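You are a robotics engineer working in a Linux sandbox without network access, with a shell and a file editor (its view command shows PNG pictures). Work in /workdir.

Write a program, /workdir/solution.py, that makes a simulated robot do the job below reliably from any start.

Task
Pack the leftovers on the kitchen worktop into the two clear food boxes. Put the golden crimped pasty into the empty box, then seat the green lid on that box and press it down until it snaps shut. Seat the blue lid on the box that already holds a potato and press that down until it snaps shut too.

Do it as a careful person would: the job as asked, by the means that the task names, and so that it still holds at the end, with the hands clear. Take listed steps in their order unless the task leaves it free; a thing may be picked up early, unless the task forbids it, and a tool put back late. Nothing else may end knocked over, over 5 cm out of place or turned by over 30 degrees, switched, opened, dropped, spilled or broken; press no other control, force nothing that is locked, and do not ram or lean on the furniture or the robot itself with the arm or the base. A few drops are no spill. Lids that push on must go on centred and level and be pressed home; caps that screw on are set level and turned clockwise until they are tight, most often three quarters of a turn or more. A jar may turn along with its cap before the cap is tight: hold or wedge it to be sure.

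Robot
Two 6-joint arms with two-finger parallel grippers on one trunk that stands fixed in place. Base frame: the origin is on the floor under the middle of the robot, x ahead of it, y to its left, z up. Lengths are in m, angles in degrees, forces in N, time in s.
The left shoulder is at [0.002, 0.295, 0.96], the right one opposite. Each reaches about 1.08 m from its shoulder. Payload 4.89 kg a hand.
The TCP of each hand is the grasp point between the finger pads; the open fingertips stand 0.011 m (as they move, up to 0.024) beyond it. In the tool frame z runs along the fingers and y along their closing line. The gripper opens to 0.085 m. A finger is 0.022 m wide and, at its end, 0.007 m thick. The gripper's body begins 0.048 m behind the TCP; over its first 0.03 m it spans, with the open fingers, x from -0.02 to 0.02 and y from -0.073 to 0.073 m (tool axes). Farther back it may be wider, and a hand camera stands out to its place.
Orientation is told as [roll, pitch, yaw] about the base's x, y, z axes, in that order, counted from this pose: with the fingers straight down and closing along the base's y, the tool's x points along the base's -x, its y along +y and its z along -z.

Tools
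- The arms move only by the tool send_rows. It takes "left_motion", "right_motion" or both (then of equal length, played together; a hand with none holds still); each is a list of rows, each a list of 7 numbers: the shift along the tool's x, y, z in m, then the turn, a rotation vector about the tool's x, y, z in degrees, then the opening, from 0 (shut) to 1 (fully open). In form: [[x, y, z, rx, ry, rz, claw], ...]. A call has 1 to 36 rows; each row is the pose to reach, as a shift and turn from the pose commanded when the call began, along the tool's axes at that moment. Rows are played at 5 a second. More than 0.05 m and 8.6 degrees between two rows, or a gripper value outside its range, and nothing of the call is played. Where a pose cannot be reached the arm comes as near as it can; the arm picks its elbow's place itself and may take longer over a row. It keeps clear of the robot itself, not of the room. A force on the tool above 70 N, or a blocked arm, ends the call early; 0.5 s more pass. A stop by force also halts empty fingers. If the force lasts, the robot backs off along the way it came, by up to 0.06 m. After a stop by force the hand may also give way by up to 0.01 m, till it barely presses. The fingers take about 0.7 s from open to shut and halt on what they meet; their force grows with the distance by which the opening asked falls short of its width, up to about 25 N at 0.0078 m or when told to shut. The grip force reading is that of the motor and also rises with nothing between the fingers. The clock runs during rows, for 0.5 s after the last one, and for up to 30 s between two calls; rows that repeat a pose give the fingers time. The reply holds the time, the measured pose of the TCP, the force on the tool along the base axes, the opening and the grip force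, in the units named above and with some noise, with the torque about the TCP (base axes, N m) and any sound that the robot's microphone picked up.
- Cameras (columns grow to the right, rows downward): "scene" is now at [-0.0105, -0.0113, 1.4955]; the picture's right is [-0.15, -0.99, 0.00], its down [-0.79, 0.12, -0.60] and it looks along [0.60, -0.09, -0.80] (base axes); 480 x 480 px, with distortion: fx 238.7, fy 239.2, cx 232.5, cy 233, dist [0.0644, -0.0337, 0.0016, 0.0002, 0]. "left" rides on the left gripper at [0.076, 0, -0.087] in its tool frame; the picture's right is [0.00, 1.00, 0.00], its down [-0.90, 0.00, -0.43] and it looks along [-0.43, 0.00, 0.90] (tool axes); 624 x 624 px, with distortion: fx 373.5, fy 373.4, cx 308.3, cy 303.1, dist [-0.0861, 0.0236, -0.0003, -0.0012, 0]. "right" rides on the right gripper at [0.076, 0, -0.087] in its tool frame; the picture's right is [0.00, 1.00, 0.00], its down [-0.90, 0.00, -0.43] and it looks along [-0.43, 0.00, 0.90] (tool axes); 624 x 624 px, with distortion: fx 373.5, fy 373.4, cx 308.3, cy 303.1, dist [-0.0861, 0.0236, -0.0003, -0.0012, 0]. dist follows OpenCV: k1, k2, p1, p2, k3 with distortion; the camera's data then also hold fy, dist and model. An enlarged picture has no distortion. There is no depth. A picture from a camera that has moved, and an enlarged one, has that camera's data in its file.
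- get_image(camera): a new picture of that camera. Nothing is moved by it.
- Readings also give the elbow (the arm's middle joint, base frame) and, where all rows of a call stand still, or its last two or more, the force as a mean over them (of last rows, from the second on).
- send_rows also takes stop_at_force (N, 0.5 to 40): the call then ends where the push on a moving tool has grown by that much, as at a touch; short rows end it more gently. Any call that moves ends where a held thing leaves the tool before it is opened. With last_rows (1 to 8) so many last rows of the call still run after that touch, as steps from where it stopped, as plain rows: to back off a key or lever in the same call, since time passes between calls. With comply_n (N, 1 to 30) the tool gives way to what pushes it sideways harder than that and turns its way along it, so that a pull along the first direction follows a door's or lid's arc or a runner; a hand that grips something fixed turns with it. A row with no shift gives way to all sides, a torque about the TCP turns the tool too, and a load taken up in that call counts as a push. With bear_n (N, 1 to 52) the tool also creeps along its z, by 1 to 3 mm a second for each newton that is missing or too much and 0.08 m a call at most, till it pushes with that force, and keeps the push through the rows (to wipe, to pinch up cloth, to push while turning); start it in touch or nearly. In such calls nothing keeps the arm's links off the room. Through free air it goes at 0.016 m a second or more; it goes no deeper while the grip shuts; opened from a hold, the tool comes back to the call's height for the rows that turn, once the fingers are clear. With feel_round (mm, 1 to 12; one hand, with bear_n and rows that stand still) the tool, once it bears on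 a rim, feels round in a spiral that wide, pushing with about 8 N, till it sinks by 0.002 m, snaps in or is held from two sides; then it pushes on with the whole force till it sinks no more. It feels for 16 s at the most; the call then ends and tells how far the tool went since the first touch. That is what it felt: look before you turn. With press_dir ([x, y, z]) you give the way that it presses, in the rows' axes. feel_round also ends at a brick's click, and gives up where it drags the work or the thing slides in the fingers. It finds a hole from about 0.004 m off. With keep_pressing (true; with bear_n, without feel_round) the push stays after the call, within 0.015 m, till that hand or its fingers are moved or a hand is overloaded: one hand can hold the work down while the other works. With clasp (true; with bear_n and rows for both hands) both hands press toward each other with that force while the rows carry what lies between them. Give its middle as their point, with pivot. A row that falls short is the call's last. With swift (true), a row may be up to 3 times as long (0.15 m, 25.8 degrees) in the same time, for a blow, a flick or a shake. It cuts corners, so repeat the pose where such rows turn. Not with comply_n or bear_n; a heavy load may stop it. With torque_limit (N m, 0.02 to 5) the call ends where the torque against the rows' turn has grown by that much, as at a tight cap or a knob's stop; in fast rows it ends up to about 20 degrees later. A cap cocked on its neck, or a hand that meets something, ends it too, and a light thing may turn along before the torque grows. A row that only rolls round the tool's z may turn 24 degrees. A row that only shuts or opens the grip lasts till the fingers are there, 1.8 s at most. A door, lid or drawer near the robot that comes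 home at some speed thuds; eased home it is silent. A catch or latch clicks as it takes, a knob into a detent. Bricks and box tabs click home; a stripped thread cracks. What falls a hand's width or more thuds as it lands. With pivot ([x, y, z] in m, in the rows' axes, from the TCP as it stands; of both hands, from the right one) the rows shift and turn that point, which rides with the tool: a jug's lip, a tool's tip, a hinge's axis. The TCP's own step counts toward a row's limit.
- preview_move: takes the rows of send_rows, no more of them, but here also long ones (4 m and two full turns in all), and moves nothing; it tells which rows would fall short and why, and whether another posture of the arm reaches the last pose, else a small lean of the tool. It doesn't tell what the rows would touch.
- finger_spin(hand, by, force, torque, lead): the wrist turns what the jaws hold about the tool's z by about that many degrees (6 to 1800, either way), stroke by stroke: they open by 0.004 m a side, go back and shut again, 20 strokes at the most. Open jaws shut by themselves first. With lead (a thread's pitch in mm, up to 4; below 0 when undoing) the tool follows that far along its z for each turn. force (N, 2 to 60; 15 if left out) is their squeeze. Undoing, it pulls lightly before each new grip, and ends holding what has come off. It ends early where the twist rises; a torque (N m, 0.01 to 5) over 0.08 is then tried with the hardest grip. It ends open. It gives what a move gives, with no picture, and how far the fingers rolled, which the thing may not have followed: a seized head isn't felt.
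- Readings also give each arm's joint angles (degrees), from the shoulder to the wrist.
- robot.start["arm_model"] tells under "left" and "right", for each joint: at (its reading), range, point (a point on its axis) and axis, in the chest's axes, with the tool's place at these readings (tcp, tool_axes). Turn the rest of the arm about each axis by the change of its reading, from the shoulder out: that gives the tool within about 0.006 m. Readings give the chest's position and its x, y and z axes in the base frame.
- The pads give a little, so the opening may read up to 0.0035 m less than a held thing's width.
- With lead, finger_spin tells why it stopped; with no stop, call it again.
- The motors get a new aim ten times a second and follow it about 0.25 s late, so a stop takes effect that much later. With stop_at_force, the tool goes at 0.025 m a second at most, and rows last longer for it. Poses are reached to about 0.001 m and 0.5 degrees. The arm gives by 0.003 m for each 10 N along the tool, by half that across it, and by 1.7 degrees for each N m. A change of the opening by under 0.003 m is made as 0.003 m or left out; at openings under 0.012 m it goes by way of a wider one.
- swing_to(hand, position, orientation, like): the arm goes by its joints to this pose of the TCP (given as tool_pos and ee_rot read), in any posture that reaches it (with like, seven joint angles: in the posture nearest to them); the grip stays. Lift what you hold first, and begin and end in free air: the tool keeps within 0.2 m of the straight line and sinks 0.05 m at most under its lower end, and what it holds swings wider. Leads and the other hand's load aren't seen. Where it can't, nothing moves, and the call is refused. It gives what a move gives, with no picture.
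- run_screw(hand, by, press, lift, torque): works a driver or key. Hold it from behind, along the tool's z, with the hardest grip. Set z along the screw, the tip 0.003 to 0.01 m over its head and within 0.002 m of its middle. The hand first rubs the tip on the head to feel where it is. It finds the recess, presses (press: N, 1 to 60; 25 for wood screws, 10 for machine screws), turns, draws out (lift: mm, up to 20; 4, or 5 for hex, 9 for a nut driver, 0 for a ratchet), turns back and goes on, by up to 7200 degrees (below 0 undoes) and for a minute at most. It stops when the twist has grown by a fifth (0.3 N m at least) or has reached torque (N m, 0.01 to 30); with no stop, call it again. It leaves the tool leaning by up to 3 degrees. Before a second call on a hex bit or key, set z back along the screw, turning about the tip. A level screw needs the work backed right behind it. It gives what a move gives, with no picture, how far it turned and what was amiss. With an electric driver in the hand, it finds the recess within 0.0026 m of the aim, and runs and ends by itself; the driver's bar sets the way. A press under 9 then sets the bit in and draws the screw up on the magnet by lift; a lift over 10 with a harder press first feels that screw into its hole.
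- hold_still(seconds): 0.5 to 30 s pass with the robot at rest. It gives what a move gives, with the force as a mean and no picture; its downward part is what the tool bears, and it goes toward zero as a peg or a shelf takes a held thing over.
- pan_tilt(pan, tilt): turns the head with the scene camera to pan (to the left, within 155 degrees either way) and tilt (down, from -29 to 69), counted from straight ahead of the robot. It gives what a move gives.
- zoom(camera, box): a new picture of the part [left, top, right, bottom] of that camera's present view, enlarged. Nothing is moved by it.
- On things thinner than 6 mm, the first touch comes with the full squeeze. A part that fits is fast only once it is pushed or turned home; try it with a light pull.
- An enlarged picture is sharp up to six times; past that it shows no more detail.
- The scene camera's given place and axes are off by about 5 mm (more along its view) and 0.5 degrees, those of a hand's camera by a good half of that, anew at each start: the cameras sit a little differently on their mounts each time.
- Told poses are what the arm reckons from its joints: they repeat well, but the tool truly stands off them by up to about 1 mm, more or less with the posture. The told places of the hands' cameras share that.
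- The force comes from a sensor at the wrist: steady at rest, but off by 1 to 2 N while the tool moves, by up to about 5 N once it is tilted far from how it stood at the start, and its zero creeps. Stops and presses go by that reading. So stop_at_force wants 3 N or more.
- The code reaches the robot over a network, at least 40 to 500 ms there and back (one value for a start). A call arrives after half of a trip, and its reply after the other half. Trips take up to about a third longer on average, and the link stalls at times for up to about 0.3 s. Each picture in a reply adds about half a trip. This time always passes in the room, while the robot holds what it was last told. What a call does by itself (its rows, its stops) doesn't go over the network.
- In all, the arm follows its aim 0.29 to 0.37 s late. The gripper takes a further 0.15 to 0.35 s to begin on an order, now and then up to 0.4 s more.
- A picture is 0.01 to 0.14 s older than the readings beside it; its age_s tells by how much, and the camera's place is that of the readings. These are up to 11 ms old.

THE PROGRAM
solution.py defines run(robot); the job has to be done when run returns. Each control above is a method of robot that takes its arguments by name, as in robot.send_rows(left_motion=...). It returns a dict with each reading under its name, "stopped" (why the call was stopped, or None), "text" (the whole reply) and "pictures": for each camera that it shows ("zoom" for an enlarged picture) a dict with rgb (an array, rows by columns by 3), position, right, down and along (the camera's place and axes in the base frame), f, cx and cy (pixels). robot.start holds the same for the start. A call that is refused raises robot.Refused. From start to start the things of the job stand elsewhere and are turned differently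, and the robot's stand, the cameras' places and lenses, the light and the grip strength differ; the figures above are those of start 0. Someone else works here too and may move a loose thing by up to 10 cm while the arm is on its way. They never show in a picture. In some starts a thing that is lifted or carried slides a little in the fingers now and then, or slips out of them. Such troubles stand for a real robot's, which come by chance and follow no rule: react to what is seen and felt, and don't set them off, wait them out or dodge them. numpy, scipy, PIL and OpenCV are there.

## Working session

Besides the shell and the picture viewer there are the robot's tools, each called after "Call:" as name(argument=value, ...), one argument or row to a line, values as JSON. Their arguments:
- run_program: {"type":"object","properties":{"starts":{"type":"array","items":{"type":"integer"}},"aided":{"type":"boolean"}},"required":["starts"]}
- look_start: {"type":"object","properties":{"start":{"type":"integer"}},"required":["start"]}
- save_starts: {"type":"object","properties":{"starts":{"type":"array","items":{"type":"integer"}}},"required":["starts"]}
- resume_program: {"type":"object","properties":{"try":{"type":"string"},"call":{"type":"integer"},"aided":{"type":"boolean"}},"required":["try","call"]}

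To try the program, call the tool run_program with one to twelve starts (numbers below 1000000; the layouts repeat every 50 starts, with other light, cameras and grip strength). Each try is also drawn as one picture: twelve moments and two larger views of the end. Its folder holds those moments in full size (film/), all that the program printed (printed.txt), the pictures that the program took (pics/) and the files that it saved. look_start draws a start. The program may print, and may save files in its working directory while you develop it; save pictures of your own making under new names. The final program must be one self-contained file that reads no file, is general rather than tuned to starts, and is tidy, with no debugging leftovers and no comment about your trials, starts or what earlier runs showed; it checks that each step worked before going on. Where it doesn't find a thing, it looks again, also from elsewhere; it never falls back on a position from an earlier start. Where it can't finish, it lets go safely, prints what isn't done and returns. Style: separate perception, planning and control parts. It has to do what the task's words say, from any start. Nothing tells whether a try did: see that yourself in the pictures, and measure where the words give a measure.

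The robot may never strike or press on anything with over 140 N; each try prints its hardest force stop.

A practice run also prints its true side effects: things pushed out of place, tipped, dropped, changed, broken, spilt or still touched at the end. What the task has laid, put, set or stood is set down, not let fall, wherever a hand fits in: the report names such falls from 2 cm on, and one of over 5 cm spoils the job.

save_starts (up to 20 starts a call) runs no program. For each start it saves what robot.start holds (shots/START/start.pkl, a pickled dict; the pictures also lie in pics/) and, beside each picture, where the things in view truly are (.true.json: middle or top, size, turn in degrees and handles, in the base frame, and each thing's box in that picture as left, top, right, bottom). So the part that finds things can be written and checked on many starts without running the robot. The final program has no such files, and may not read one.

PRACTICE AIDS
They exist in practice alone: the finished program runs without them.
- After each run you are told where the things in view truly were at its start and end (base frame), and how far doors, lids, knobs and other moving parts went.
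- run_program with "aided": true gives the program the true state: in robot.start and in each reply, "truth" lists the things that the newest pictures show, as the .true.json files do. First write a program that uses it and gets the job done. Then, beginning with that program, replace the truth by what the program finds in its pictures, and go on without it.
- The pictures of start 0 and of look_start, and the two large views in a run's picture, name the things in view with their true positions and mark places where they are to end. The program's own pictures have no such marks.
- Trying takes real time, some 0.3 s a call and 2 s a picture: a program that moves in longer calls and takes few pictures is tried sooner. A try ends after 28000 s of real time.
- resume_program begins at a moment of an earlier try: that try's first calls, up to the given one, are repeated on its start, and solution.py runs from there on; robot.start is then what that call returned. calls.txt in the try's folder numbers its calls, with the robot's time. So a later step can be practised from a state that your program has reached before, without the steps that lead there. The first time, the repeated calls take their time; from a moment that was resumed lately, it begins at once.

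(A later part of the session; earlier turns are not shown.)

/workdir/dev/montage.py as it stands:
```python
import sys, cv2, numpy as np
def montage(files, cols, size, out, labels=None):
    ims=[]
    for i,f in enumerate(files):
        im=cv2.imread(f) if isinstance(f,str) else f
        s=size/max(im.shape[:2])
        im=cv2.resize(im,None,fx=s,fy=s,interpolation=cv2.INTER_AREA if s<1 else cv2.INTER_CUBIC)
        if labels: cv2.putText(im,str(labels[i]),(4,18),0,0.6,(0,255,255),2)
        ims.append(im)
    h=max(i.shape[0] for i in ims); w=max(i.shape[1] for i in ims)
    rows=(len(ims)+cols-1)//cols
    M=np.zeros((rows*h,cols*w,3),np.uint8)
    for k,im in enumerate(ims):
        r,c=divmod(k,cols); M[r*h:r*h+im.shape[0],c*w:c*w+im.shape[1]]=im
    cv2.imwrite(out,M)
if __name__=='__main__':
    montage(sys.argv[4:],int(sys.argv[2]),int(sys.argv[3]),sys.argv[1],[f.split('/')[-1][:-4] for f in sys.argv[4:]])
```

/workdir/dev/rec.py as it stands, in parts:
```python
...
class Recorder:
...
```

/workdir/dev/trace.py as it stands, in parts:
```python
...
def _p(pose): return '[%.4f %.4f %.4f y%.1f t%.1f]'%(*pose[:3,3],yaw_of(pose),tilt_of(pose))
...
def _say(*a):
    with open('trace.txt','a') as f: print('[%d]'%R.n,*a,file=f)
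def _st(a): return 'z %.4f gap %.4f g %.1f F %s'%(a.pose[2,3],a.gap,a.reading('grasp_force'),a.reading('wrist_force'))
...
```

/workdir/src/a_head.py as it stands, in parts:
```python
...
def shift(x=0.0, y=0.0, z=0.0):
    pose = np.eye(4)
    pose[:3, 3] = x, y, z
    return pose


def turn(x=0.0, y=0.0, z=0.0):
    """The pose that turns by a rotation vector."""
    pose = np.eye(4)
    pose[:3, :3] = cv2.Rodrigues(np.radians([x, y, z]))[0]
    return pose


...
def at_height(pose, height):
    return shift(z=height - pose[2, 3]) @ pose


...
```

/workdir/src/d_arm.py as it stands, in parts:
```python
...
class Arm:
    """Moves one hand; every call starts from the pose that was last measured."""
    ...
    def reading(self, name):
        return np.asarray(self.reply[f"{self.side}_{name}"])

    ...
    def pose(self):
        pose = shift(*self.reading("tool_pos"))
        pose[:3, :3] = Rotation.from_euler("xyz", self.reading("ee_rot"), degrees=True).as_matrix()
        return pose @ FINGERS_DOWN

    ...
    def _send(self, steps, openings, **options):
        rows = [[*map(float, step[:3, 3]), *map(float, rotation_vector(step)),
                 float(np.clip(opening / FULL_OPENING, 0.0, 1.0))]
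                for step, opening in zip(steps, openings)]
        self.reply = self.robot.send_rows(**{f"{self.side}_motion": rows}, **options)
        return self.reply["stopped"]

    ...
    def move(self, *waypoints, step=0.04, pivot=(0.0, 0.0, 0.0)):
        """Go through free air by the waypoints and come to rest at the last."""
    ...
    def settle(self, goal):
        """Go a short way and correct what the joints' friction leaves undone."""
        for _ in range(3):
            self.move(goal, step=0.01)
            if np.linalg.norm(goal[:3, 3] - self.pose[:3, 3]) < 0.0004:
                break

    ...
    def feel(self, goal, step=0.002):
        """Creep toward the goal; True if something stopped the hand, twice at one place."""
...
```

```bash
cd /workdir && cat src/e_job.py; cat dev/build.sh dev/rec.py dev/trace.py
```

```text
class Eyes:
    """Takes the pictures, and keeps what is known of the hand cameras' mounts."""

    HEAD_TILES = [(left, 0.31, 0.35) for left in (0.02, 0.325, 0.63)]
    HAND_TILES = [(left, top, 0.52) for left, top in product((0.0, 0.48), repeat=2)]

    def __init__(self, robot):
        self.robot = robot
        self.mounts = {}

    def view(self, camera):
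        picture = self.robot.get_image(camera=camera)["pictures"][camera]
        return View.of(picture, self.mounts.get(camera, np.eye(4)))

    def calibrate(self, arm, spot):
        views = []
        for pose in calibration_viewpoints(arm.model, spot):
            arm.travel(pose)
            views.append(self.view(arm.side))
        self.mounts[arm.side] = mount_correction(views)

    def panorama(self, camera, pan):
        """All the worktop within reach, pieced together from enlarged pictures."""
        if camera == "scene":
            self.robot.pan_tilt(pan=pan, tilt=42)
        size = len(self.robot.start["pictures"][camera]["rgb"])
        views = []
        for left, top, side in self.HEAD_TILES if camera == "scene" else self.HAND_TILES:
            box = [int(size * edge) for edge in (left, top, left + side, top + side)]
            views.append(View.of(self.robot.zoom(camera=camera, box=box)["pictures"]["zoom"]))
        return Overhead(views, (0.72, 0.01 * pan, WORKTOP + 0.02), (0.52, 0.65), 0.0015)

    def close_up(self, arm, centre, hidden=()):
        view = self.view(arm.side)
        for body in (*apply(arm.pose, finger_solids(arm.gap)), *hidden):
            view.hide(body)
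        return Overhead([view], centre, 0.18, 0.0005)


@dataclass
class Load:
    thing: Thing
    taken_at: np.ndarray    # the tool's pose when it gripped
    first_hold: np.ndarray  # the same in the thing's frame
    hold: np.ndarray        # that hold as it was last measured


class Packer:
    """The steps of the job. One arm works at a time while the other rests."""

    def __init__(self, robot):
        self.arms = {side: Arm(robot, side) for side in ("left", "right")}
        self.models = {side: arm.model for side, arm in self.arms.items()}
        self.arm = self.arms["right"]
        self.eyes = Eyes(robot)
        self.places = {}
        self.load = None

    # ---- looking

    def survey(self, *things):
        """Find things from afar, from further places as long as one of them is doubtful."""
        for arm in self.arms.values():
            if arm is not self.arm or not self.load:
                arm.rest()
        best = {thing: Sighting(np.eye(4), 0.0, 0.0) for thing in things}
        hands = [(side, 0) for side, arm in self.arms.items() if arm.resting]
        for camera, pan in (("scene", 0), *hands, ("scene", 30), ("scene", -30)):
            doubtful = [thing for thing in things if best[thing].support < 0.76]
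            if not doubtful:
                break
            overhead = self.eyes.panorama(camera, pan)
            for thing in doubtful:
                best[thing] = max(best[thing], recognise(overhead, thing, self.places),
                                  key=lambda sighting: sighting.support)
        for thing, sighting in best.items():
            if sighting.support < 0.5:
                raise Setback(f"the {thing.name} is not to be seen")
            self.places[thing] = sighting.pose

    def use(self, side):
        """Make this the working arm."""
        if self.arm.side != side:
            self.arm.rest()
        self.arm = self.arms[side]
        if side not in self.eyes.mounts:
            self.eyes.calibrate(self.arm, np.mean([pose[:2, 3] for pose in self.places.values()], 0))

    def inspect(self, thing):
        """Measure a thing from close above, following it if it has been moved."""
        for _ in range(4):
            target = self.places[thing] @ shift(z=thing.widest)
            self.arm.opening = FULL_OPENING
            self.arm.travel(viewpoint(self.arm.model, target))
            overhead = self.eyes.close_up(self.arm, target[:3, 3])
            sighting = recognise(overhead, thing, self.places)
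            if not sighting.shows(thing):
                self.survey(thing)
                continue
            self.places[thing] = sighting.pose
            if sighting.visible > 0.85:
                return overhead
        raise Setback(f"the {thing.name} could not be measured")

    def check_load(self):
        """Measure how the load lies in the fingers."""
        thing, tool = self.load.thing, self.arm.pose
        expected = tool @ np.linalg.inv(self.load.first_hold)
        overhead = self.eyes.close_up(self.arm, apply(expected, (0.0, 0.0, thing.widest)))
        pinched = apply(self.load.first_hold, (0.0, 0.0, fingertip_reach(self.arm.gap) - 0.002))
        sighting = fit_outline(overhead, thing, expected, IN_THE_GRIP, pinched)
        if not sighting.shows(thing):
            raise Setback(f"the {thing.name} has slipped")
        self.load.hold = relative(sighting.pose, tool)

    # ---- carrying

    def fetch(self, thing, box):
        """Measure a thing and its box, then pick the thing up in a way that suits the box."""
        plan = plan_transfer(self.models, thing, box, self.places)
        self.use(plan[0] if plan else min(self.models, key=lambda side: self.models[side].shortfall(
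            self.places[thing] @ FINGERS_DOWN)))
        self.inspect(box)
        self.inspect(thing)
        plan = (plan_transfer({self.arm.side: self.arm.model}, thing, box, self.places)
                or plan_transfer(self.models, thing, box, self.places))
        if not plan:
            raise Setback(f"the {thing.name} cannot be gripped where it lies")
        self.use(plan[0])
        grasp = self.places[thing] @ plan[1]
        (self.grip_pasty if thing is PASTY else self.grip_lid)(grasp)
        self.load = Load(thing, self.arm.pose, plan[1], plan[1])
        self.arm.move(shift(z=HOVER) @ self.arm.pose, step=0.005)
        self.check_load()

    def touch_down(self, grasp, opening):
        """Come down on a grasp till the open fingers touch, which has to be where expected."""
        arm = self.arm
        arm.opening = opening
        arm.travel(shift(z=HOVER + 0.015) @ grasp)
        arm.move(shift(z=HOVER + 0.012) @ grasp)
        if not arm.feel(shift(z=-0.012) @ grasp):
            raise Setback("the fingers touched nothing")

    def grip_pasty(self, grasp):
        arm = self.arm
        self.touch_down(grasp, FULL_OPENING)
        swing = fingertip_reach(PASTY_WIDTH) - fingertip_reach(FULL_OPENING)
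        arm.settle(shift(z=0.001) @ arm.pose @ shift(z=-swing))
        arm.grip(0.081, 0.077, 0.074, 0.071)
        arm.grip(0.0678)

    def grip_lid(self, grasp):
        arm = self.arm
        self.touch_down(grasp, RIM_OPENING)
        swing = fingertip_reach(LID_RIM_WIDTH) - fingertip_reach(RIM_OPENING)
        arm.settle(shift(z=0.0001) @ arm.pose @ shift(z=-swing))
        arm.grip(*np.linspace(RIM_OPENING, 0.0, 10)[1:])
        if abs(arm.gap - LID_RIM_WIDTH) > 0.002:
            raise Setback("the fingers missed the lid's rim")

    def bring_over(self, box):
        """Carry the load to its box, look at both once more, and return the seat."""
        arm, load = self.arm, self.load
        for _ in range(5):
            before = self.places[box]
            seat = best_seat(arm.model, load.thing, load.hold, before)
            arm.travel(peek_pose(arm.model, seat, load.hold), step=0.02)
            self.check_load()
            carried = apply(arm.pose @ np.linalg.inv(load.hold), load.thing.solid)
            overhead = self.eyes.close_up(arm, apply(before, (0.0, 0.0, BOX_HEIGHT)), [carried])
            sighting = fit_outline(overhead, box, before)
            if sighting.shows(box) and apart(sighting.pose, before) < 0.002:
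                return seat
            sighting = recognise(overhead, box, self.places)
            if sighting.shows(box):
                self.places[box] = sighting.pose
            else:
                self.survey(box)
        raise Setback(f"the {box.name} could not be measured past the load")

    # ---- the steps

    def pack_pasty(self):
        self.fetch(PASTY, PASTY_BOX)
        arm = self.arm
        tool = self.bring_over(PASTY_BOX) @ self.load.hold
        arm.move(shift(z=HOVER) @ tool, step=0.02)
        arm.move(shift(z=0.01) @ tool, step=0.005)
        arm.feel(shift(z=-0.002) @ tool)
        arm.grip(0.072)
        arm.grip(0.072)
        self.load = None
        arm.move(shift(z=HOVER) @ arm.pose, step=0.005)
        self.inspect(PASTY_BOX)

    def seat_lid(self, lid, box):
        self.fetch(lid, box)
        arm = self.arm
        seat = self.bring_over(box)
        tool = seat @ self.load.hold
        arm.move(shift(z=HOVER + 0.005) @ tool, step=0.02)
        arm.settle(shift(z=HOVER - 0.003) @ tool)
        self.check_load()
        tool = seat @ self.load.hold
        arm.settle(shift(z=HOVER - 0.003) @ tool)
        touched = arm.feel(shift(z=-0.004) @ tool)
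        self.check_load()
        arm.grip(0.016, 0.02, 0.024)
        self.load = None
        arm.move(shift(z=HOVER) @ arm.pose, step=0.005)
        self.places[lid] = seat

    def press_lid(self, lid):
        arm = self.arm
        press = plan_press(arm.model, self.places[lid], arm.pose)
        arm.grip(0.0)
        arm.move(shift(z=0.015) @ press)
        arm.feel(shift(z=-0.004) @ press)
        snapped = arm.press(58.0)
        arm.move(shift(z=HOVER) @ press, step=0.005)
        if not snapped:
            raise Setback("the lid did not snap")

    def close_box(self, lid, box):
        self.seat_lid(lid, box)
        self.press_lid(lid)


def run(robot):
    packer = Packer(robot)
    packer.survey(PASTY, PASTY_BOX, POTATO_BOX, GREEN_LID, BLUE_LID)
    packer.pack_pasty()
    packer.close_box(GREEN_LID, PASTY_BOX)
    packer.close_box(BLUE_LID, POTATO_BOX)
    packer.arm.rest()
    robot.get_image(camera="scene")
#!/bin/sh
# usage: build.sh [dev files...]   (no arguments: the final program)
cd /workdir
cat src/*.py "$@" > solution.py
# ---- dev harness: records pictures' meta data and truth
import json, time
class Recorder:
    def __init__(s, robot):
        s._r=robot; s.start=robot.start; s.Refused=robot.Refused; s.meta=[]; s.tag=''; s.last=robot.start; s.truth=robot.start.get('truth',[]); s.n=0
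    def __getattr__(s, name):
        f=getattr(s._r,name)
        def call(**kw):
            r=f(**kw); s.n+=1
            if 'left_tool_pos' in r: s.last=r
            if r.get('truth') and r.get('pictures'): s.truth=r['truth']
            for k in r:
                if 'leant' in k or k=='heard' or 'out of reach' in k: print('  [%d]'%s.n,k,r[k])
            if r.get('stopped') and 'as much as' not in r['stopped']: print('  [%d] STOP'%s.n,r['stopped'][:90])
            for c in r.get('pictures',{}):
                cam=kw.get('camera',c)
                s.meta.append(dict(tag=s.tag,call=s.n,cam=cam,kind=c,truth=[t for t in r.get('truth',[]) if t['name'] in('pasty','lid','food box')],
                    reading={k:v for k,v in s.last.items() if k.startswith(cam+'_')}))
                json.dump(s.meta,open('meta.json','w'))
            return r
        return call
def true_pose(t):
    z={'pasty':t['centre'][2]-0.0175,'food box':0.93,'lid':t['centre'][2]+0.0085}[t['name']]
    return shift(t['centre'][0],t['centre'][1],z)@turn(z=t['yaw'])


# ---- dev tracing
def _p(pose): return '[%.4f %.4f %.4f y%.1f t%.1f]'%(*pose[:3,3],yaw_of(pose),tilt_of(pose))
def _rel(a,b):
    r=relative(a,b); return '(%.1f %.1f %.1f mm; %.1f %.1f %.1f deg)'%(*(r[:3,3]*1e3),*rotation_vector(r))
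def _wrap(cls,name,after):
    f=getattr(cls,name)
    def g(self,*a,**k):
        r=f(self,*a,**k); after(self,r,*a); return r
    setattr(cls,name,g)
def _say(*a):
    with open('trace.txt','a') as f: print('[%d]'%R.n,*a,file=f)
def _st(a): return 'z %.4f gap %.4f g %.1f F %s'%(a.pose[2,3],a.gap,a.reading('grasp_force'),a.reading('wrist_force'))
def _dw(a,goal): return np.round((a.pose[:3,3]-goal[:3,3])*1e3,1)
_wrap(Arm,'feel',lambda s,r,goal,*a:_say('feel',r,_dw(s,goal),_st(s)))
_wrap(Arm,'grip',lambda s,r,*a:_say('grip %.4f'%a[-1],_st(s)))
_wrap(Arm,'settle',lambda s,r,goal:_say('settle',_dw(s,goal),_st(s)))
_wrap(Arm,'press',lambda s,r,*a:_say('press',r,_st(s)))
def _truth(thing,pose):
    n={'clear':'food box','golden':'pasty'}.get(thing.colour,'lid')
    ts=[t for t in R.truth if t['name']==n]
    if not ts: return ''
    t=min(ts,key=lambda t:np.linalg.norm(np.array(t['centre'][:2])-pose[:2,3]))
    return 'TRUE %s y%s t%s %s'%(t['centre'],t.get('yaw'),t.get('tilt'),t.get('foot_top_z'))
_rec=recognise
def recognise(o,thing,*a):
    s=_rec(o,thing,*a); _say('see',thing.name,'%.2f/%.2f'%(s.support,s.visible),_p(s.pose),_truth(thing,s.pose)); return s
_fit=fit_outline
import sys
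def fit_outline(*a,**k):
    s=_fit(*a,**k); who=sys._getframe(1).f_code.co_name
    if not who.startswith('<') and who not in('search','recognise'):
        thing=[x for x in a if isinstance(x,Thing)][0]; pose=[x for x in a if isinstance(x,np.ndarray) and x.shape==(4,4)][0]
        _say(who,thing.name,'%.2f/%.2f'%(s.support,s.visible),_rel(pose,s.pose),_p(s.pose),_truth(thing,s.pose))
    return s
_run=run
def run(robot):
    global R
    R=Recorder(robot)
    try: _run(R)
    except Setback as e: print('SETBACK',e)
    for t in R.truth:
        if t['name'] in('pasty','lid','food box'): _say('END',t['name'],t['centre'],t.get('yaw'),t.get('tilt'),t.get('foot_top_z'))
```

View /workdir/start0/pics/000_scene.png

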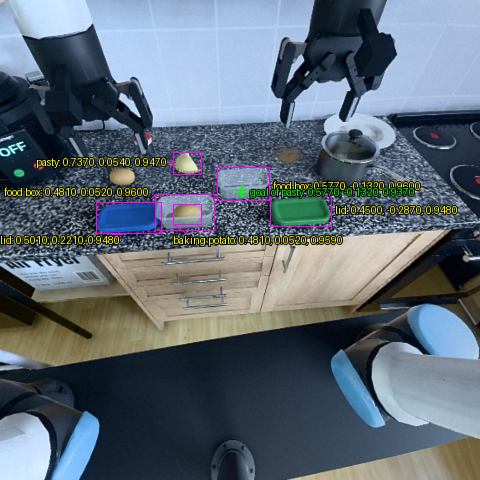

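```bash
cd /workdir && ls runs | tail -20; ls runs/021_*; cat runs/021_*/trace.txt; cat dev/load.py dev/e3.py
```

```text
018_start19
018_start21
018_start4
019_start111
019_start13
019_start15
019_start21
019_start26
019_start3
019_start30
019_start4
019_start58
019_start7
020_start0
021_start0
021_start4
021_start7
022_start25
022_start31
022_start4
runs/021_start0:
calls.txt
film
film.png
meta.json
pics
printed.txt
solution.py
trace.txt

runs/021_start4:
calls.txt
film
film.png
meta.json
pics
printed.txt
solution.py
trace.txt

runs/021_start7:
calls.txt
film
film.png
meta.json
pics
printed.txt
solution.py
trace.txt
[6] see pasty 0.86/1.00 [0.7478 0.0551 0.9300 y19.5 t0.0] TRUE [0.737, 0.054, 0.947] y20.0 t0 [0.93, 0.965]
[6] see box for the pasty 0.84/1.00 [0.5820 -0.1342 0.9300 y86.3 t0.0] TRUE [0.577, -0.132, 0.96] y-94.0 t0 [0.93, 0.991]
[6] see box with the potato 0.84/1.00 [0.4847 0.0530 0.9300 y86.3 t0.0] TRUE [0.481, 0.052, 0.96] y-94.0 t0 [0.93, 0.991]
[6] see green lid 0.98/1.00 [0.4523 -0.2909 0.9570 y86.4 t0.0] 
[6] see blue lid 0.83/1.00 [0.5042 0.2234 0.9570 y86.0 t0.0] 
[16] see box for the pasty 0.96/1.00 [0.5768 -0.1329 0.9300 y86.3 t0.0] TRUE [0.577, -0.132, 0.96] y-94.0 t0 [0.93, 0.991]
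[18] see pasty 0.66/1.00 [0.7370 0.0530 0.9300 y20.4 t0.0] TRUE [0.737, 0.054, 0.947] y20.0 t0 [0.93, 0.965]
[22] feel True [ 0.1  0.1 27.5] z 0.9628 gap 0.0851 g 0.0 F [ 0.5 -0.1  0.5]
[23] settle [-0.2  0.2  0.1] z 0.9694 gap 0.0851 g 0.1 F [-0.8 -0.1  0.2]
[24] grip 0.0710 z 0.9695 gap 0.0713 g 0.0 F [-0.7 -0.4 -0.1]
[25] grip 0.0678 z 0.9695 gap 0.0680 g 0.1 F [-0.5 -0.5  0. ]
[27] check_load pasty 0.12/0.75 (-16.6 0.3 0.2 mm; 9.2 24.4 0.0 deg) [0.7213 0.0474 0.9777 y20.6 t26.2] TRUE [0.702, -0.001, 0.947] y19.0 t0 [0.93, 0.965]
[27] END pasty [0.702, -0.001, 0.947] 19.0 0 [0.93, 0.965]
[27] END food box [0.577, -0.132, 0.96] -94.0 0 [0.93, 0.991]
[27] END food box [0.481, 0.052, 0.96] -94.0 0 [0.93, 0.991]
[27] END lid [0.501, 0.221, 0.948] -94.0 0 [0.94, 0.957]
[27] END lid [0.45, -0.287, 0.948] -94.0 0 [0.94, 0.957]
[6] see pasty 0.80/1.00 [0.9228 -0.0576 0.9300 y15.7 t0.0] TRUE [0.919, -0.053, 0.947] y17.0 t0 [0.93, 0.965]
[6] see box for the pasty 0.78/1.00 [0.7338 0.0110 0.9300 y161.4 t0.0] TRUE [0.734, 0.015, 0.96] y162.0 t0 [0.93, 0.991]
[6] see box with the potato 0.91/1.00 [0.5045 0.0994 0.9300 y86.9 t0.0] TRUE [0.502, 0.104, 0.96] y-93.0 t0 [0.93, 0.991]
[6] see green lid 1.00/1.00 [0.4769 -0.2365 0.9570 y87.1 t0.0] 
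[6] see blue lid 0.78/1.00 [0.5221 0.2645 0.9570 y86.6 t0.0] 
[16] see box for the pasty 0.94/1.00 [0.7342 0.0150 0.9300 y162.0 t0.0] TRUE [0.734, 0.015, 0.96] y162.0 t0 [0.93, 0.991]
[18] see pasty 0.76/1.00 [0.9192 -0.0535 0.9300 y17.1 t0.0] TRUE [0.919, -0.053, 0.947] y17.0 t0 [0.93, 0.965]
[22] feel True [-0.1 -0.1  5.9] z 0.9431 gap 0.0852 g 0.2 F [-0.5  0.   1.4]
[25] settle [ 0.2 -0.6  0.6] z 0.9501 gap 0.0852 g 0.0 F [ 0.3  0.3 -0.1]
[26] grip 0.0710 z 0.9501 gap 0.0716 g 0.1 F [0.  0.8 0.2]
[27] grip 0.0678 z 0.9503 gap 0.0696 g 3.4 F [0.4 0.1 0. ]
[29] check_load pasty 0.36/0.69 (-1.5 0.3 0.2 mm; 4.9 3.0 -0.0 deg) [0.9167 -0.0543 0.9558 y17.2 t5.9] TRUE [0.92, -0.054, 0.972] y17.0 t0 [0.954, 0.99]
[30] END pasty [0.92, -0.054, 0.972] 17.0 0 [0.954, 0.99]
[30] END food box [0.734, 0.015, 0.96] 162.0 0 [0.93, 0.991]
[30] END food box [0.502, 0.104, 0.96] -93.0 0 [0.93, 0.991]
[6] see pasty 0.91/1.00 [0.6230 0.1473 0.9300 y-33.7 t0.0] TRUE [0.629, 0.164, 0.947] y-34.0 t0 [0.93, 0.965]
[6] see box for the pasty 0.90/1.00 [0.6632 -0.0575 0.9300 y5.3 t0.0] TRUE [0.667, -0.043, 0.96] y6.0 t0 [0.93, 0.991]
[6] see box with the potato 0.89/1.00 [0.4384 0.1209 0.9300 y89.6 t0.0] TRUE [0.441, 0.135, 0.96] y-90.0 t0 [0.93, 0.991]
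[6] see green lid 1.00/1.00 [0.4286 -0.2199 0.9570 y90.1 t0.0] 
[6] see blue lid 0.78/1.00 [0.4474 0.2874 0.9570 y89.7 t0.0] 
[16] see box for the pasty 0.86/1.00 [0.6662 -0.0431 0.9300 y5.9 t0.0] TRUE [0.667, -0.043, 0.96] y6.0 t0 [0.93, 0.991]
[18] see pasty 0.73/1.00 [0.6294 0.1623 0.9300 y-33.5 t0.0] TRUE [0.629, 0.164, 0.947] y-34.0 t0 [0.93, 0.965]
[22] feel True [-0.1 -0.7  5.6] z 0.9409 gap 0.0852 g 0.0 F [-0.1  0.2  0.3]
[25] settle [ 0.1  0.3 -0.4] z 0.9470 gap 0.0852 g 0.0 F [ 0.5  0.6 -1. ]
[26] grip 0.0710 z 0.9471 gap 0.0716 g 0.5 F [ 0.7  1.3 -0.7]
[27] grip 0.0678 z 0.9472 gap 0.0696 g 3.7 F [ 0.8 -0.1 -0.1]
[29] check_load pasty 0.40/0.69 (-1.3 0.3 0.0 mm; 6.4 -10.8 -0.0 deg) [0.6288 0.1623 0.9548 y-33.4 t12.7] TRUE [0.627, 0.163, 0.971] y-34.0 t11 [0.941, 1.0]
[31] check_load pasty 0.47/0.72 (-0.2 0.2 0.0 mm; 3.0 -9.7 -0.0 deg) [0.6609 0.0218 1.0434 y6.3 t3.6] TRUE [0.661, 0.023, 1.059] y6.0 t5 [1.039, 1.08]
[32] bring_over box for the pasty 0.37/0.44 (1.0 0.1 0.0 mm; 0.0 0.0 0.2 deg) [0.6672 -0.0428 0.9300 y6.1 t0.0] TRUE [0.667, -0.043, 0.96] y6.0 t0 [0.93, 0.991]
[36] feel True [0.3 0.1 4.5] z 1.0105 gap 0.0696 g 3.2 F [ 0.7 -0.2 -0.3]
[37] grip 0.0720 z 1.0104 gap 0.0724 g 0.0 F [ 0.7 -0.4 -0.6]
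[38] grip 0.0720 z 1.0104 gap 0.0724 g 0.0 F [ 0.7 -0.3 -0.7]
[41] see box for the pasty 0.92/1.00 [0.6665 -0.0463 0.9300 y5.8 t0.0] TRUE [0.667, -0.047, 0.96] y6.0 t0 [0.93, 0.991]
[52] see box for the pasty 0.90/1.00 [0.6667 -0.0470 0.9300 y5.7 t0.0] TRUE [0.667, -0.047, 0.96] y6.0 t0 [0.93, 0.991]
[54] see green lid 0.94/1.00 [0.4303 -0.2050 0.9570 y90.0 t0.0] TRUE [0.43, -0.205, 0.948] y-90.0 t0 [0.94, 0.957]
[58] feel True [-0.1 -0.2 10.3] z 0.9763 gap 0.0304 g 0.4 F [ 0.8 -0.5  1.1]
[59] settle [ 0.1 -0.1  0.3] z 0.9775 gap 0.0304 g 0.0 F [ 0.6 -0.4  0.7]
[60] grip 0.0000 z 0.9775 gap 0.0120 g 18.0 F [ 0.5 -0.5  0.5]
[62] check_load green lid 0.38/0.48 (4.0 -0.1 1.1 mm; 1.4 1.2 0.0 deg) [0.4305 -0.2009 0.9824 y89.8 t1.7] TRUE [0.43, -0.205, 0.974] y-90.0 t0 [0.965, 0.982]
[64] check_load green lid 0.47/0.47 (0.8 -0.0 0.6 mm; 0.8 0.4 0.0 deg) [0.6571 0.0184 1.0373 y5.6 t1.2] TRUE [0.656, 0.018, 1.029] y-174.0 t2 [1.018, 1.04]
[65] bring_over box for the pasty 0.39/0.41 (-0.2 0.0 0.0 mm; 0.0 0.0 0.1 deg) [0.6665 -0.0469 0.9300 y5.8 t0.0] TRUE [0.667, -0.047, 0.96] y6.0 t0 [0.93, 0.991]
[67] settle [ 0.  -0.1  0.3] z 1.0426 gap 0.0120 g 18.3 F [0.1 0.6 0.2]
[68] check_load green lid 0.47/0.47 (0.5 -0.1 1.0 mm; 1.4 0.3 0.0 deg) [0.6665 -0.0470 1.0223 y5.7 t1.0] TRUE [0.666, -0.047, 1.013] y-174.0 t1 [1.004, 1.023]
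[69] settle [0.1 0.1 0.2] z 1.0425 gap 0.0120 g 18.0 F [ 0.  -0.1  0. ]
[71] feel True [0.  0.4 3.4] z 1.0197 gap 0.0120 g 18.6 F [ 0.6 -0.1  1.3]
[72] check_load green lid 0.47/0.47 (0.6 -0.1 2.1 mm; 2.7 0.1 0.0 deg) [0.6669 -0.0467 0.9997 y5.6 t1.4] TRUE [0.666, -0.047, 0.991] y-174.0 t1 [0.982, 1.001]
[73] grip 0.0240 z 1.0197 gap 0.0244 g 0.0 F [0.3 0.1 0.2]
[75] grip 0.0000 z 1.0443 gap 0.0000 g 17.4 F [0.5 0.1 0.1]
[78] feel True [ 0.4 -0.   2.8] z 1.0188 gap 0.0000 g 12.8 F [0.3 0.1 0.8]
[82] press True z 1.0180 gap 0.0000 g 13.6 F [-1.8 -0.9 21.2]
[85] see box with the potato 0.98/1.00 [0.4411 0.1352 0.9300 y90.0 t0.0] TRUE [0.441, 0.135, 0.96] y-90.0 t0 [0.93, 0.991]
[87] see blue lid 1.00/1.00 [0.4516 0.3052 0.9570 y90.0 t0.0] TRUE [0.451, 0.305, 0.948] y-90.0 t0 [0.94, 0.957]
[91] feel True [ 0.1  0.2 10.3] z 0.9763 gap 0.0304 g 0.1 F [0.3 0.4 1.8]
[92] settle [ 0.  -0.1  0.1] z 0.9773 gap 0.0304 g 0.1 F [0.6 0.3 0.7]
[93] grip 0.0000 z 0.9773 gap 0.0120 g 16.9 F [ 0.7 -0.2  1. ]
[95] check_load blue lid 0.55/0.55 (1.1 0.0 0.1 mm; -0.1 0.1 -0.0 deg) [0.4519 0.3068 0.9814 y89.9 t0.1] TRUE [0.451, 0.306, 0.973] y-90.0 t0 [0.965, 0.982]
[97] check_load blue lid 0.53/0.53 (1.4 0.0 0.3 mm; -0.3 -0.0 -0.0 deg) [0.5062 0.1347 1.0383 y89.9 t0.2] TRUE [0.506, 0.134, 1.03] y-90.0 t0 [1.022, 1.039]
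[98] bring_over box with the potato 0.38/0.41 (-0.7 0.7 0.0 mm; 0.0 0.0 -0.1 deg) [0.4405 0.1345 0.9300 y89.9 t0.0] TRUE [0.441, 0.135, 0.96] y-90.0 t0 [0.93, 0.991]
[100] settle [-0.1  0.1  0.2] z 1.0425 gap 0.0120 g 16.6 F [0.5 0.  0.1]
[101] check_load blue lid 0.45/0.52 (1.6 0.0 -0.0 mm; 0.0 0.2 0.0 deg) [0.4410 0.1355 1.0211 y89.9 t0.5] TRUE [0.44, 0.134, 1.013] y-90.0 t0 [1.004, 1.022]
[104] settle [-0.4  0.4 -0.3] z 1.0420 gap 0.0120 g 16.9 F [ 0.4  0.4 -0.6]
[107] feel True [ 0.5  0.1 11.3] z 1.0276 gap 0.0120 g 17.5 F [-0.1 -0.3  1.3]
[108] check_load blue lid 0.52/0.52 (1.5 0.0 0.3 mm; -0.4 0.0 0.0 deg) [0.4415 0.1354 1.0067 y90.3 t0.2] TRUE [0.441, 0.134, 0.999] y-90.0 t1 [0.989, 1.008]
[109] grip 0.0240 z 1.0276 gap 0.0244 g 0.1 F [0.  0.3 0.4]
[111] grip 0.0000 z 1.0521 gap 0.0000 g 17.2 F [ 0.5  0.5 -0.3]
[114] feel True [0.2 0.4 7.6] z 1.0236 gap 0.0000 g 17.0 F [1.  0.4 1.7]
[119] press True z 1.0173 gap 0.0000 g 12.8 F [-1.6 -1.6 20.6]
[122] END pasty [0.667, -0.041, 0.962] 11.0 24 [0.927, 0.997]
[122] END food box [0.666, -0.047, 0.96] 6.0 0 [0.93, 0.991]
[122] END food box [0.441, 0.136, 0.96] -90.0 0 [0.93, 0.991]
import sys,json,glob,os,pickle
import numpy as np, cv2
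sys.path.insert(0,'/workdir/dev')
from util import load_pic
from montage import montage
np.set_printoptions(precision=2,suppress=True,linewidth=160)
for f in sorted(glob.glob('/workdir/src/[a-c]*.py')): exec(compile(open(f).read(),f,'exec'))
def true_pose(t):
    z={'pasty':t['centre'][2]-0.0175,'food box':0.93,'lid':t['centre'][2]+0.0085}[t['name']]
    return shift(t['centre'][0],t['centre'][1],z)@turn(z=t['yaw'])
def run_pics(d):
    M=json.load(open(d+'/meta.json')); F=[f for f in sorted(glob.glob(d+'/pics/*.png')) if not os.path.basename(f).startswith('000')]
    assert len(M)==len(F),(d,len(M),len(F))
    for m,f in zip(M,F): m['file']=f
    return M
def err(p,t,period=180):
    r=relative(t,p); return '(%5.1f %5.1f %5.1f)'%(r[0,3]*1e3,r[1,3]*1e3,(yaw_of(r)+period/2)%period-period/2)
def draw(o,items,im=None):
    im=np.clip(o.rgb*170,0,255).astype(np.uint8).copy() if im is None else im
    for kind,pose in items:
        px=o.project(apply(pose,silhouette(o,kind,pose,100)[0]))
        for u,v in px: cv2.circle(im,(int(round(u)),int(round(v))),1,(255,0,0),-1)
    return im
def tool_of(m):
    r=m['reading']; c=m['cam']; p=shift(*r[c+'_tool_pos']); p[:3,:3]=Rotation.from_euler('xyz',r[c+'_ee_rot'],degrees=True).as_matrix(); return p@FINGERS_DOWN, r[c+'_finger_gap']
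def mounts(M):
    return {c:mount_correction([View.of(load_pic(m['file'])) for m in [m for m in M if m['kind']==c][:4]]) for c in('left','right') if any(m['kind']==c for m in M)}
def rel(a,b):
    r=relative(a,b); return '(%.1f %.1f %.1f mm; %.1f %.1f %.1f deg)'%(*(r[:3,3]*1e3),*rotation_vector(r))
def grid(ims,n,out='view/m.png'):
    ims=list(ims); ims+=[ims[0]*0]*(-len(ims)%n); cv2.imwrite(out,np.vstack([np.hstack(ims[i:i+n]) for i in range(0,len(ims),n)])[:,:,::-1])
def run(robot):
    global R
    robot=R=Recorder(robot)
    arms={s:Arm(robot,s) for s in('left','right')}
    arms['left'].rest(); a=arms['right']
    def T():
        robot.get_image(camera='right'); t=[t for t in robot.truth if t['name']=='pasty']; return t[0] if t else None
    t=[t for t in robot.start['truth'] if t['name']=='pasty'][0]
    for ask,lift in ((.0678,.001),(.067,.0003),(.0662,.0003),(.0678,.0003),(.067,.002),(.065,.001)):
        p=true_pose(t)
        g=min((p@h for h in holds_on(PASTY)),key=lambda g:access_cost(a.model,g,.085))
        a.opening=.085; a.travel(shift(z=.04)@g); t=T(); p=true_pose(t)
        g=min((p@h for h in holds_on(PASTY)),key=lambda g:access_cost(a.model,g,.085))
        a.move(shift(z=.037)@g); a.feel(shift(z=-.012)@g)
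        z0=(a.pose@shift(z=-(fingertip_reach(.069)-fingertip_reach(.085))))
        a.settle(shift(z=lift)@z0); a.grip(.081,.077,.074,.071); a.grip(ask); g=a.pose
        def rep():
            t=T(); r=relative(a.pose@np.linalg.inv(g)@p,true_pose(t)); return '| %.0f %.0f %.0f y%.0f t%d gap%.1f g%.1f '%(*(r[:3,3]*1e3),yaw_of(r),t['tilt'],a.gap*1e3,a.reading('grasp_force'))
        s='ask %.1f lean %.0f h %.1f '%(ask*1e3,lean_of(g),(g[2,3]-z0[2,3])*1e3)+rep()
        try:
            up=shift(z=.015)@g; a.move(up,step=.005); s+=rep()
            for k in range(2):
                for j in range(3):
                    w=shift(-.03,-.04)@up; w[:3,:3]=(turn(z=-16)@w)[:3,:3]; a.move(w,up,step=.02)
                s+=rep()
            a.move(g,step=.005)
        except Setback as e: s+=' LOST '+str(e)[:60]
        a.grip(.085); a.move(shift(z=.03)@a.pose); t=T(); _say('RESULT',s)
```

```bash
cd /workdir && cat > dev/resume.py <<'EOF'
# ---- dev: fill in what a resumed start lacks
import pickle
def resumed(robot, start):
    s=pickle.load(open('/workdir/shots/%d/start.pkl'%(start%50),'rb'))
    for k in s:
        if k not in robot.start or (k=='pictures' and not robot.start[k]): robot.start[k]=s[k]
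    return robot
EOF
cat > dev/e4.py <<'EOF'
def run(robot):
    global R
    robot=R=Recorder(resumed(robot,7))
    a=[Arm(robot,s) for s in('left','right')]; a=min(a,key=lambda a:a.gap); a.opening=0.0
    top=at_height(a.pose,1.040)
    def still():
        a.reply=robot.hold_still(seconds=0.6); return a.reading('wrist_force'),a.reading('moment')
    for dx,dy,yaw in [(0,y,0) for y in(1,1.5,2,2.5,3,0.5,0,-1)]+[(x,1.5,0) for x in(1,1.5,2,3,-1,-1.5,-2,-3)]+[(0,1.5,w) for w in (1,2,-1,-2)]:
        p=shift(dx/1e3,dy/1e3)@top
        a.settle(p@turn(z=yaw)); f0,m0=still()
        a.feel(at_height(p,1.016)@turn(z=yaw)); f,m=still(); f=f-f0; m=m-m0
        robot.get_image(camera=a.side) if dx in(3,-3) or dy in(3,-1) else 0
        tr=[(t['centre'],t['tilt']) for t in robot.truth if t['name'] in('lid','food box') and abs(t['centre'][1]-.135)<.02]
        _say('RESULT',dx,dy,yaw,np.round((a.pose[:3,3]-top[:3,3])*1e3,1),'F',f.round(2),'M',m.round(3),'at',np.round([-m[1]/f[2],m[0]/f[2]],3),tr)
        a.move(at_height(a.pose,1.040),step=.005)
    _say('RESULT tool',_p(top))
EOF
dev/build.sh dev/rec.py dev/trace.py dev/resume.py dev/e4.py; sed -n 100,110p runs/021_start7/calls.txt | cut -c1-200
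```

```text
100 189.8 s send_rows
101 189.8 s get_image
102 191.2 s send_rows
103 192.3 s send_rows
104 193.4 s send_rows
105 195.0 s send_rows
106 198.0 s send_rows
107 199.3 s send_rows
108 199.4 s get_image
109 202.2 s send_rows
110 204.1 s send_rows
```

Call:
resume_program(
  try="021_start7",
  call=104,
  aided=true,
)

```text
start 7: the program ran to its end; ended at 427 s after 165 calls; force stops 0; side effects: food box/cap is still touched; picture: runs/023_start7/film.png
truly, at the start (base frame, m): pasty middle [0.629, 0.164, 0.947], turned -34.0 degrees; food box middle [0.667, -0.043, 0.96], turned 6.0 degrees; food box middle [0.441, 0.135, 0.96], turned -90.0 degrees; lid middle [0.451, 0.305, 0.948], turned -90.0 degrees; baking potato middle [0.441, 0.135, 0.959], turned -90.0 degrees; baking potato middle [0.631, 0.355, 0.954], turned -90.0 degrees; lid middle [0.43, -0.205, 0.948], turned -90.0 degrees; pressure cooker lid catch middle [0.627, 0.615, 1.181], slid to 0.0 (shut 0.0, open 0.02); dial middle [0.811, 0.304, 0.978], turned to 0.0 degrees (shut 0.0, open 355.0); kitchen timer middle [0.811, 0.304, 0.947], turned -90.0 degrees; pressure cooker stop button middle [0.652, 0.599, 0.995], slid to -0.0 (shut 0.0, open 0.003); top north units drawer middle [0.603, 0.131, 0.805], slid to 0.0 (shut 0.0, open 0.475)
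truly, at the end (base frame, m): pasty middle [0.667, -0.041, 0.962], turned 11.0 degrees; food box middle [0.666, -0.047, 0.96], turned 6.0 degrees; food box middle [0.438, 0.136, 0.96], turned -90.0 degrees; lid middle [0.44, 0.137, 1.012], turned -88.0 degrees; baking potato middle [0.438, 0.136, 0.959], turned -90.0 degrees; top north units drawer middle [0.603, 0.131, 0.805], slid to 0.0 (shut 0.0, open 0.475); lid middle [0.666, -0.047, 0.989], turned -174.0 degrees; baking potato middle [0.631, 0.355, 0.954], turned -90.0 degrees; second cooker-side wall cupboard cupboard door middle [0.685, 0.124, 1.678], turned to 0.0 degrees (shut 0.0, open 94.0); second north units drawer middle [0.603, 0.131, 0.655], slid to 0.0 (shut 0.0, open 0.475)
truly, parts that move: pressure cooker lid catch slides from 0 (shut) to 20 (open) mm: 0 at the start, 0 to 0 on the way, 0 at the end; dial turns from 0 (shut) to 355 (open) degrees: 0 at the start, 0 to 0 on the way, 0 at the end; pressure cooker stop button slides from 0 (shut) to 3 (open) mm: -0 at the start, -0 to -0 on the way, -0 at the end; top north units drawer slides from 0 (shut) to 475 (open) mm: 0 at the start, 0 to 0 on the way, 0 at the end; second cooker-side wall cupboard cupboard door turns from 0 (shut) to 94 (open) degrees: 0 at the start, 0 to 0 on the way, 0 at the end; third cooker-side wall cupboard cupboard door turns from 0 (shut) to 94 (open) degrees: 0 at the start, 0 to 0 on the way, 0 at the end; second north units drawer slides from 0 (shut) to 475 (open) mm: 0 at the start, 0 to 0 on the way, 0 at the end; third north units drawer slides from 0 (shut) to 475 (open) mm: 0 at the start, 0 to 0 on the way, 0 at the end
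solution.py:1035: RuntimeWarning: divide by zero encountered in scalar divide
  _say('RESULT',dx,dy,yaw,np.round((a.pose[:3,3]-top[:3,3])*1e3,1),'F',f.round(2),'M',m.round(3),'at',np.round([-m[1]/f[2],m[0]/f[2]],3),tr)
```

```bash
cd /workdir && grep RESULT runs/023_start7/trace.txt
```

```text
[7] RESULT 0 1 0 [  0.5   1.  -20.5] F [ 0.1 -0.2  0.5] M [ 0.04  0.03 -0.01] at [-0.06  0.08] [([0.441, 0.135, 0.96], 0), ([0.44, 0.134, 1.013], 0)]
[15] RESULT 0 1.5 0 [  0.    1.7 -20.3] F [-0.4  0.3  0.3] M [-0.01 -0.07 -0.01] at [ 0.233 -0.033] [([0.441, 0.135, 0.96], 0), ([0.44, 0.134, 1.013], 0)]
[23] RESULT 0 2 0 [  0.    2.2 -13.1] F [0.2 0.1 1.3] M [-0.04  0.04  0.  ] at [-0.031 -0.031] [([0.441, 0.135, 0.96], 0), ([0.44, 0.134, 1.013], 0)]
[31] RESULT 0 2.5 0 [  0.8   2.4 -11.5] F [ 0.6 -0.2  0.9] M [0.05 0.05 0.01] at [-0.056  0.056] [([0.441, 0.135, 0.96], 0), ([0.44, 0.134, 1.013], 0)]
[41] RESULT 0 3 0 [ -0.1   3.1 -13.9] F [ 0.8 -0.5  1.4] M [-0.03  0.04  0.01] at [-0.029 -0.021] [([0.44, 0.136, 0.96], 0), ([0.44, 0.137, 0.997], 2)]
[48] RESULT 0 0.5 0 [ -0.1   0.7 -20.8] F [ 0.2 -0.3  1.1] M [-0.06  0.03 -0.02] at [-0.027 -0.055] [([0.44, 0.136, 0.96], 0), ([0.44, 0.137, 0.997], 2)]
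[56] RESULT 0 0 0 [  0.   -0.1 -12.8] F [0.2 0.4 0.8] M [0.02 0.01 0.01] at [-0.012  0.025] [([0.44, 0.136, 0.96], 0), ([0.44, 0.137, 0.997], 2)]
[63] RESULT 0 -1 0 [  0.2  -0.6 -13.2] F [-0.2  0.1  1.2] M [ 0.02 -0.12  0.  ] at [0.1   0.017] [([0.44, 0.134, 0.96], 0), ([0.44, 0.133, 0.998], 1)]
[70] RESULT 1 1.5 0 [  1.2   1.3 -12.2] F [-0.1  0.4  1.5] M [ 0.04 -0.06  0.05] at [0.04  0.027] [([0.44, 0.134, 0.96], 0), ([0.44, 0.133, 0.998], 1)]
[78] RESULT 1.5 1.5 0 [  1.9   1.5 -12.3] F [0.  0.5 0.8] M [-0.09  0.01  0.02] at [-0.013 -0.112] [([0.44, 0.134, 0.96], 0), ([0.44, 0.133, 0.998], 1)]
[86] RESULT 2 1.5 0 [  1.9   1.6 -11.8] F [-0.5  0.8  1.9] M [ 0.   -0.03  0.01] at [0.016 0.   ] [([0.44, 0.134, 0.96], 0), ([0.44, 0.133, 0.998], 1)]
[95] RESULT 3 1.5 0 [  3.2   2.4 -12.2] F [-0.2  0.5  2.2] M [-0.05 -0.06 -0.01] at [ 0.027 -0.023] [([0.44, 0.135, 0.96], 0), ([0.444, 0.136, 0.999], 0)]
[103] RESULT -1 1.5 0 [ -0.9   1.5 -20.7] F [-0.3  0.4  0.7] M [-0.05 -0.03 -0.01] at [ 0.043 -0.071] [([0.44, 0.135, 0.96], 0), ([0.444, 0.136, 0.999], 0)]
[113] RESULT -1.5 1.5 0 [ -1.2   1.7 -20. ] F [ 0.3 -0.4  1.2] M [ 0.04  0.04 -0.03] at [-0.033  0.033] [([0.44, 0.135, 0.96], 0), ([0.444, 0.136, 0.999], 0)]
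[122] RESULT -2 1.5 0 [ -1.7   1.6 -20. ] F [ 1.  -0.9  0.7] M [0.1  0.03 0.01] at [-0.043  0.143] [([0.44, 0.135, 0.96], 0), ([0.444, 0.136, 0.999], 0)]
[132] RESULT -3 1.5 0 [ -3.3   1.8 -19.1] F [ 0.4 -0.1  4.2] M [-0.16  0.04 -0.02] at [-0.01  -0.038] [([0.438, 0.135, 0.96], 0), ([0.438, 0.136, 0.995], 4)]
[141] RESULT 0 1.5 1 [ -0.2   1.6 -11.9] F [ 0.6 -0.6  0. ] M [ 0.1   0.1  -0.01] at [-inf  inf] [([0.438, 0.135, 0.96], 0), ([0.438, 0.136, 0.995], 4)]
[148] RESULT 0 1.5 2 [ -0.4   1.4 -11.8] F [0.4 0.2 0.6] M [-0.03  0.01  0.04] at [-0.017 -0.05 ] [([0.438, 0.135, 0.96], 0), ([0.438, 0.136, 0.995], 4)]
[157] RESULT 0 1.5 -1 [  0.2   1.1 -12. ] F [ 0.1 -0.2  0.8] M [ 0.03 -0.01  0.01] at [0.013 0.038] [([0.438, 0.135, 0.96], 0), ([0.438, 0.136, 0.995], 4)]
[164] RESULT 0 1.5 -2 [  0.    1.5 -11.1] F [-0.9  0.6  1.2] M [-0.07 -0.15 -0.01] at [ 0.125 -0.058] [([0.438, 0.135, 0.96], 0), ([0.438, 0.136, 0.995], 4)]
[165] RESULT tool [0.3978 0.1340 1.0400 y-90.2 t179.8]
```

```bash
cd /workdir && cat > dev/e4.py <<'EOF'
def run(robot):
    global R
    robot=R=Recorder(resumed(robot,7))
    a=[Arm(robot,s) for s in('left','right')]; a=min(a,key=lambda a:a.gap); a.opening=0.0
    top=shift(-.0005,.0012)@at_height(a.pose,1.040)
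    def T():
        robot.get_image(camera=a.side)
        return [(t['centre'],t['yaw'],t['tilt']) for t in robot.truth if t['name'] in('lid','food box') and abs(t['centre'][1]-.135)<.03]
    tr=T(); b0=np.array(tr[0][0])
    for dx,dy,yaw,n,r in [(0,1.7,0,3,3),(1.7,0,0,3,3),(-1.7,-1.7,0,3,3),(2.5,0,0,3,4),(0,-2.3,0,3,4),(0,0,1.5,3,4),(-2.5,0,0,2,4),(1.7,1.7,-1,6,4),(-2,1.7,0,6,4)]:
        p=shift(dx/1e3,dy/1e3)@shift(*(np.array(tr[0][0])-b0)[:2])@top@turn(z=-(tr[0][1]+90))
        a.settle(p@turn(z=yaw))
        a.feel(at_height(p,1.016)@turn(z=yaw)); p0=a.pose; t0=a.reply['t']
        if p0[2,3]>1.023:
            a._send([np.eye(4)]*2,[0,0],bear_n=n,feel_round=r)
        t1=a.reply['t']; txt=a.reply['text']; tr=T()
        _say('RESULT',dx,dy,yaw,n,r,'z0 %.4f'%p0[2,3],np.round((a.pose[:3,3]-p0[:3,3])*1e3,1),'%.1fs'%(t1-t0),_st(a),tr,a.reply['stopped'],[l for l in txt.split('\n') if not l.startswith(('left_','right_','chest','head','t:'))])
        a.move(at_height(a.pose,1.040),step=.005)
EOF
dev/build.sh dev/rec.py dev/trace.py dev/resume.py dev/e4.py
```

```text
(no output)
```

Call:
resume_program(
  try="021_start7",
  call=104,
  aided=true,
)

```text
start 7: the program ran to its end; ended at 306 s after 71 calls; force stops 0; side effects: none; picture: runs/024_start7/film.png
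truly, at the start (base frame, m): pasty middle [0.629, 0.164, 0.947], turned -34.0 degrees; food box middle [0.667, -0.043, 0.96], turned 6.0 degrees; food box middle [0.441, 0.135, 0.96], turned -90.0 degrees; lid middle [0.451, 0.305, 0.948], turned -90.0 degrees; baking potato middle [0.441, 0.135, 0.959], turned -90.0 degrees; baking potato middle [0.631, 0.355, 0.954], turned -90.0 degrees; lid middle [0.43, -0.205, 0.948], turned -90.0 degrees; pressure cooker lid catch middle [0.627, 0.615, 1.181], slid to 0.0 (shut 0.0, open 0.02); dial middle [0.811, 0.304, 0.978], turned to 0.0 degrees (shut 0.0, open 355.0); kitchen timer middle [0.811, 0.304, 0.947], turned -90.0 degrees; pressure cooker stop button middle [0.652, 0.599, 0.995], slid to -0.0 (shut 0.0, open 0.003); top north units drawer middle [0.603, 0.131, 0.805], slid to 0.0 (shut 0.0, open 0.475)
truly, at the end (base frame, m): food box middle [0.666, -0.047, 0.96], turned 6.0 degrees; food box middle [0.441, 0.136, 0.96], turned -91.0 degrees; lid middle [0.434, 0.135, 0.995], turned -91.0 degrees; top north units drawer middle [0.603, 0.131, 0.805], slid to 0.0 (shut 0.0, open 0.475); lid middle [0.666, -0.047, 0.989], turned -174.0 degrees; baking potato middle [0.631, 0.355, 0.954], turned -90.0 degrees; second cooker-side wall cupboard cupboard door middle [0.685, 0.124, 1.678], turned to 0.0 degrees (shut 0.0, open 94.0); second north units drawer middle [0.603, 0.131, 0.655], slid to 0.0 (shut 0.0, open 0.475)
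truly, parts that move: pressure cooker lid catch slides from 0 (shut) to 20 (open) mm: 0 at the start, 0 to 0 on the way, 0 at the end; dial turns from 0 (shut) to 355 (open) degrees: 0 at the start, 0 to 0 on the way, 0 at the end; pressure cooker stop button slides from 0 (shut) to 3 (open) mm: -0 at the start, -0 to -0 on the way, -0 at the end; top north units drawer slides from 0 (shut) to 475 (open) mm: 0 at the start, 0 to 0 on the way, 0 at the end; second cooker-side wall cupboard cupboard door turns from 0 (shut) to 94 (open) degrees: 0 at the start, 0 to 0 on the way, 0 at the end; second north units drawer slides from 0 (shut) to 475 (open) mm: 0 at the start, 0 to 0 on the way, 0 at the end
  [15] STOP stopped in row 2 (right hand): it sank and bears again, or is held from two sides; the com
  [23] STOP stopped in row 2 (right hand): it sank and bears again, or is held from two sides; the com
  [32] STOP stopped in row 2 (right hand): it sank and bears again, or is held from two sides; the com
  [39] STOP stopped in row 2 (right hand): it sank and bears again, or is held from two sides; the com
```

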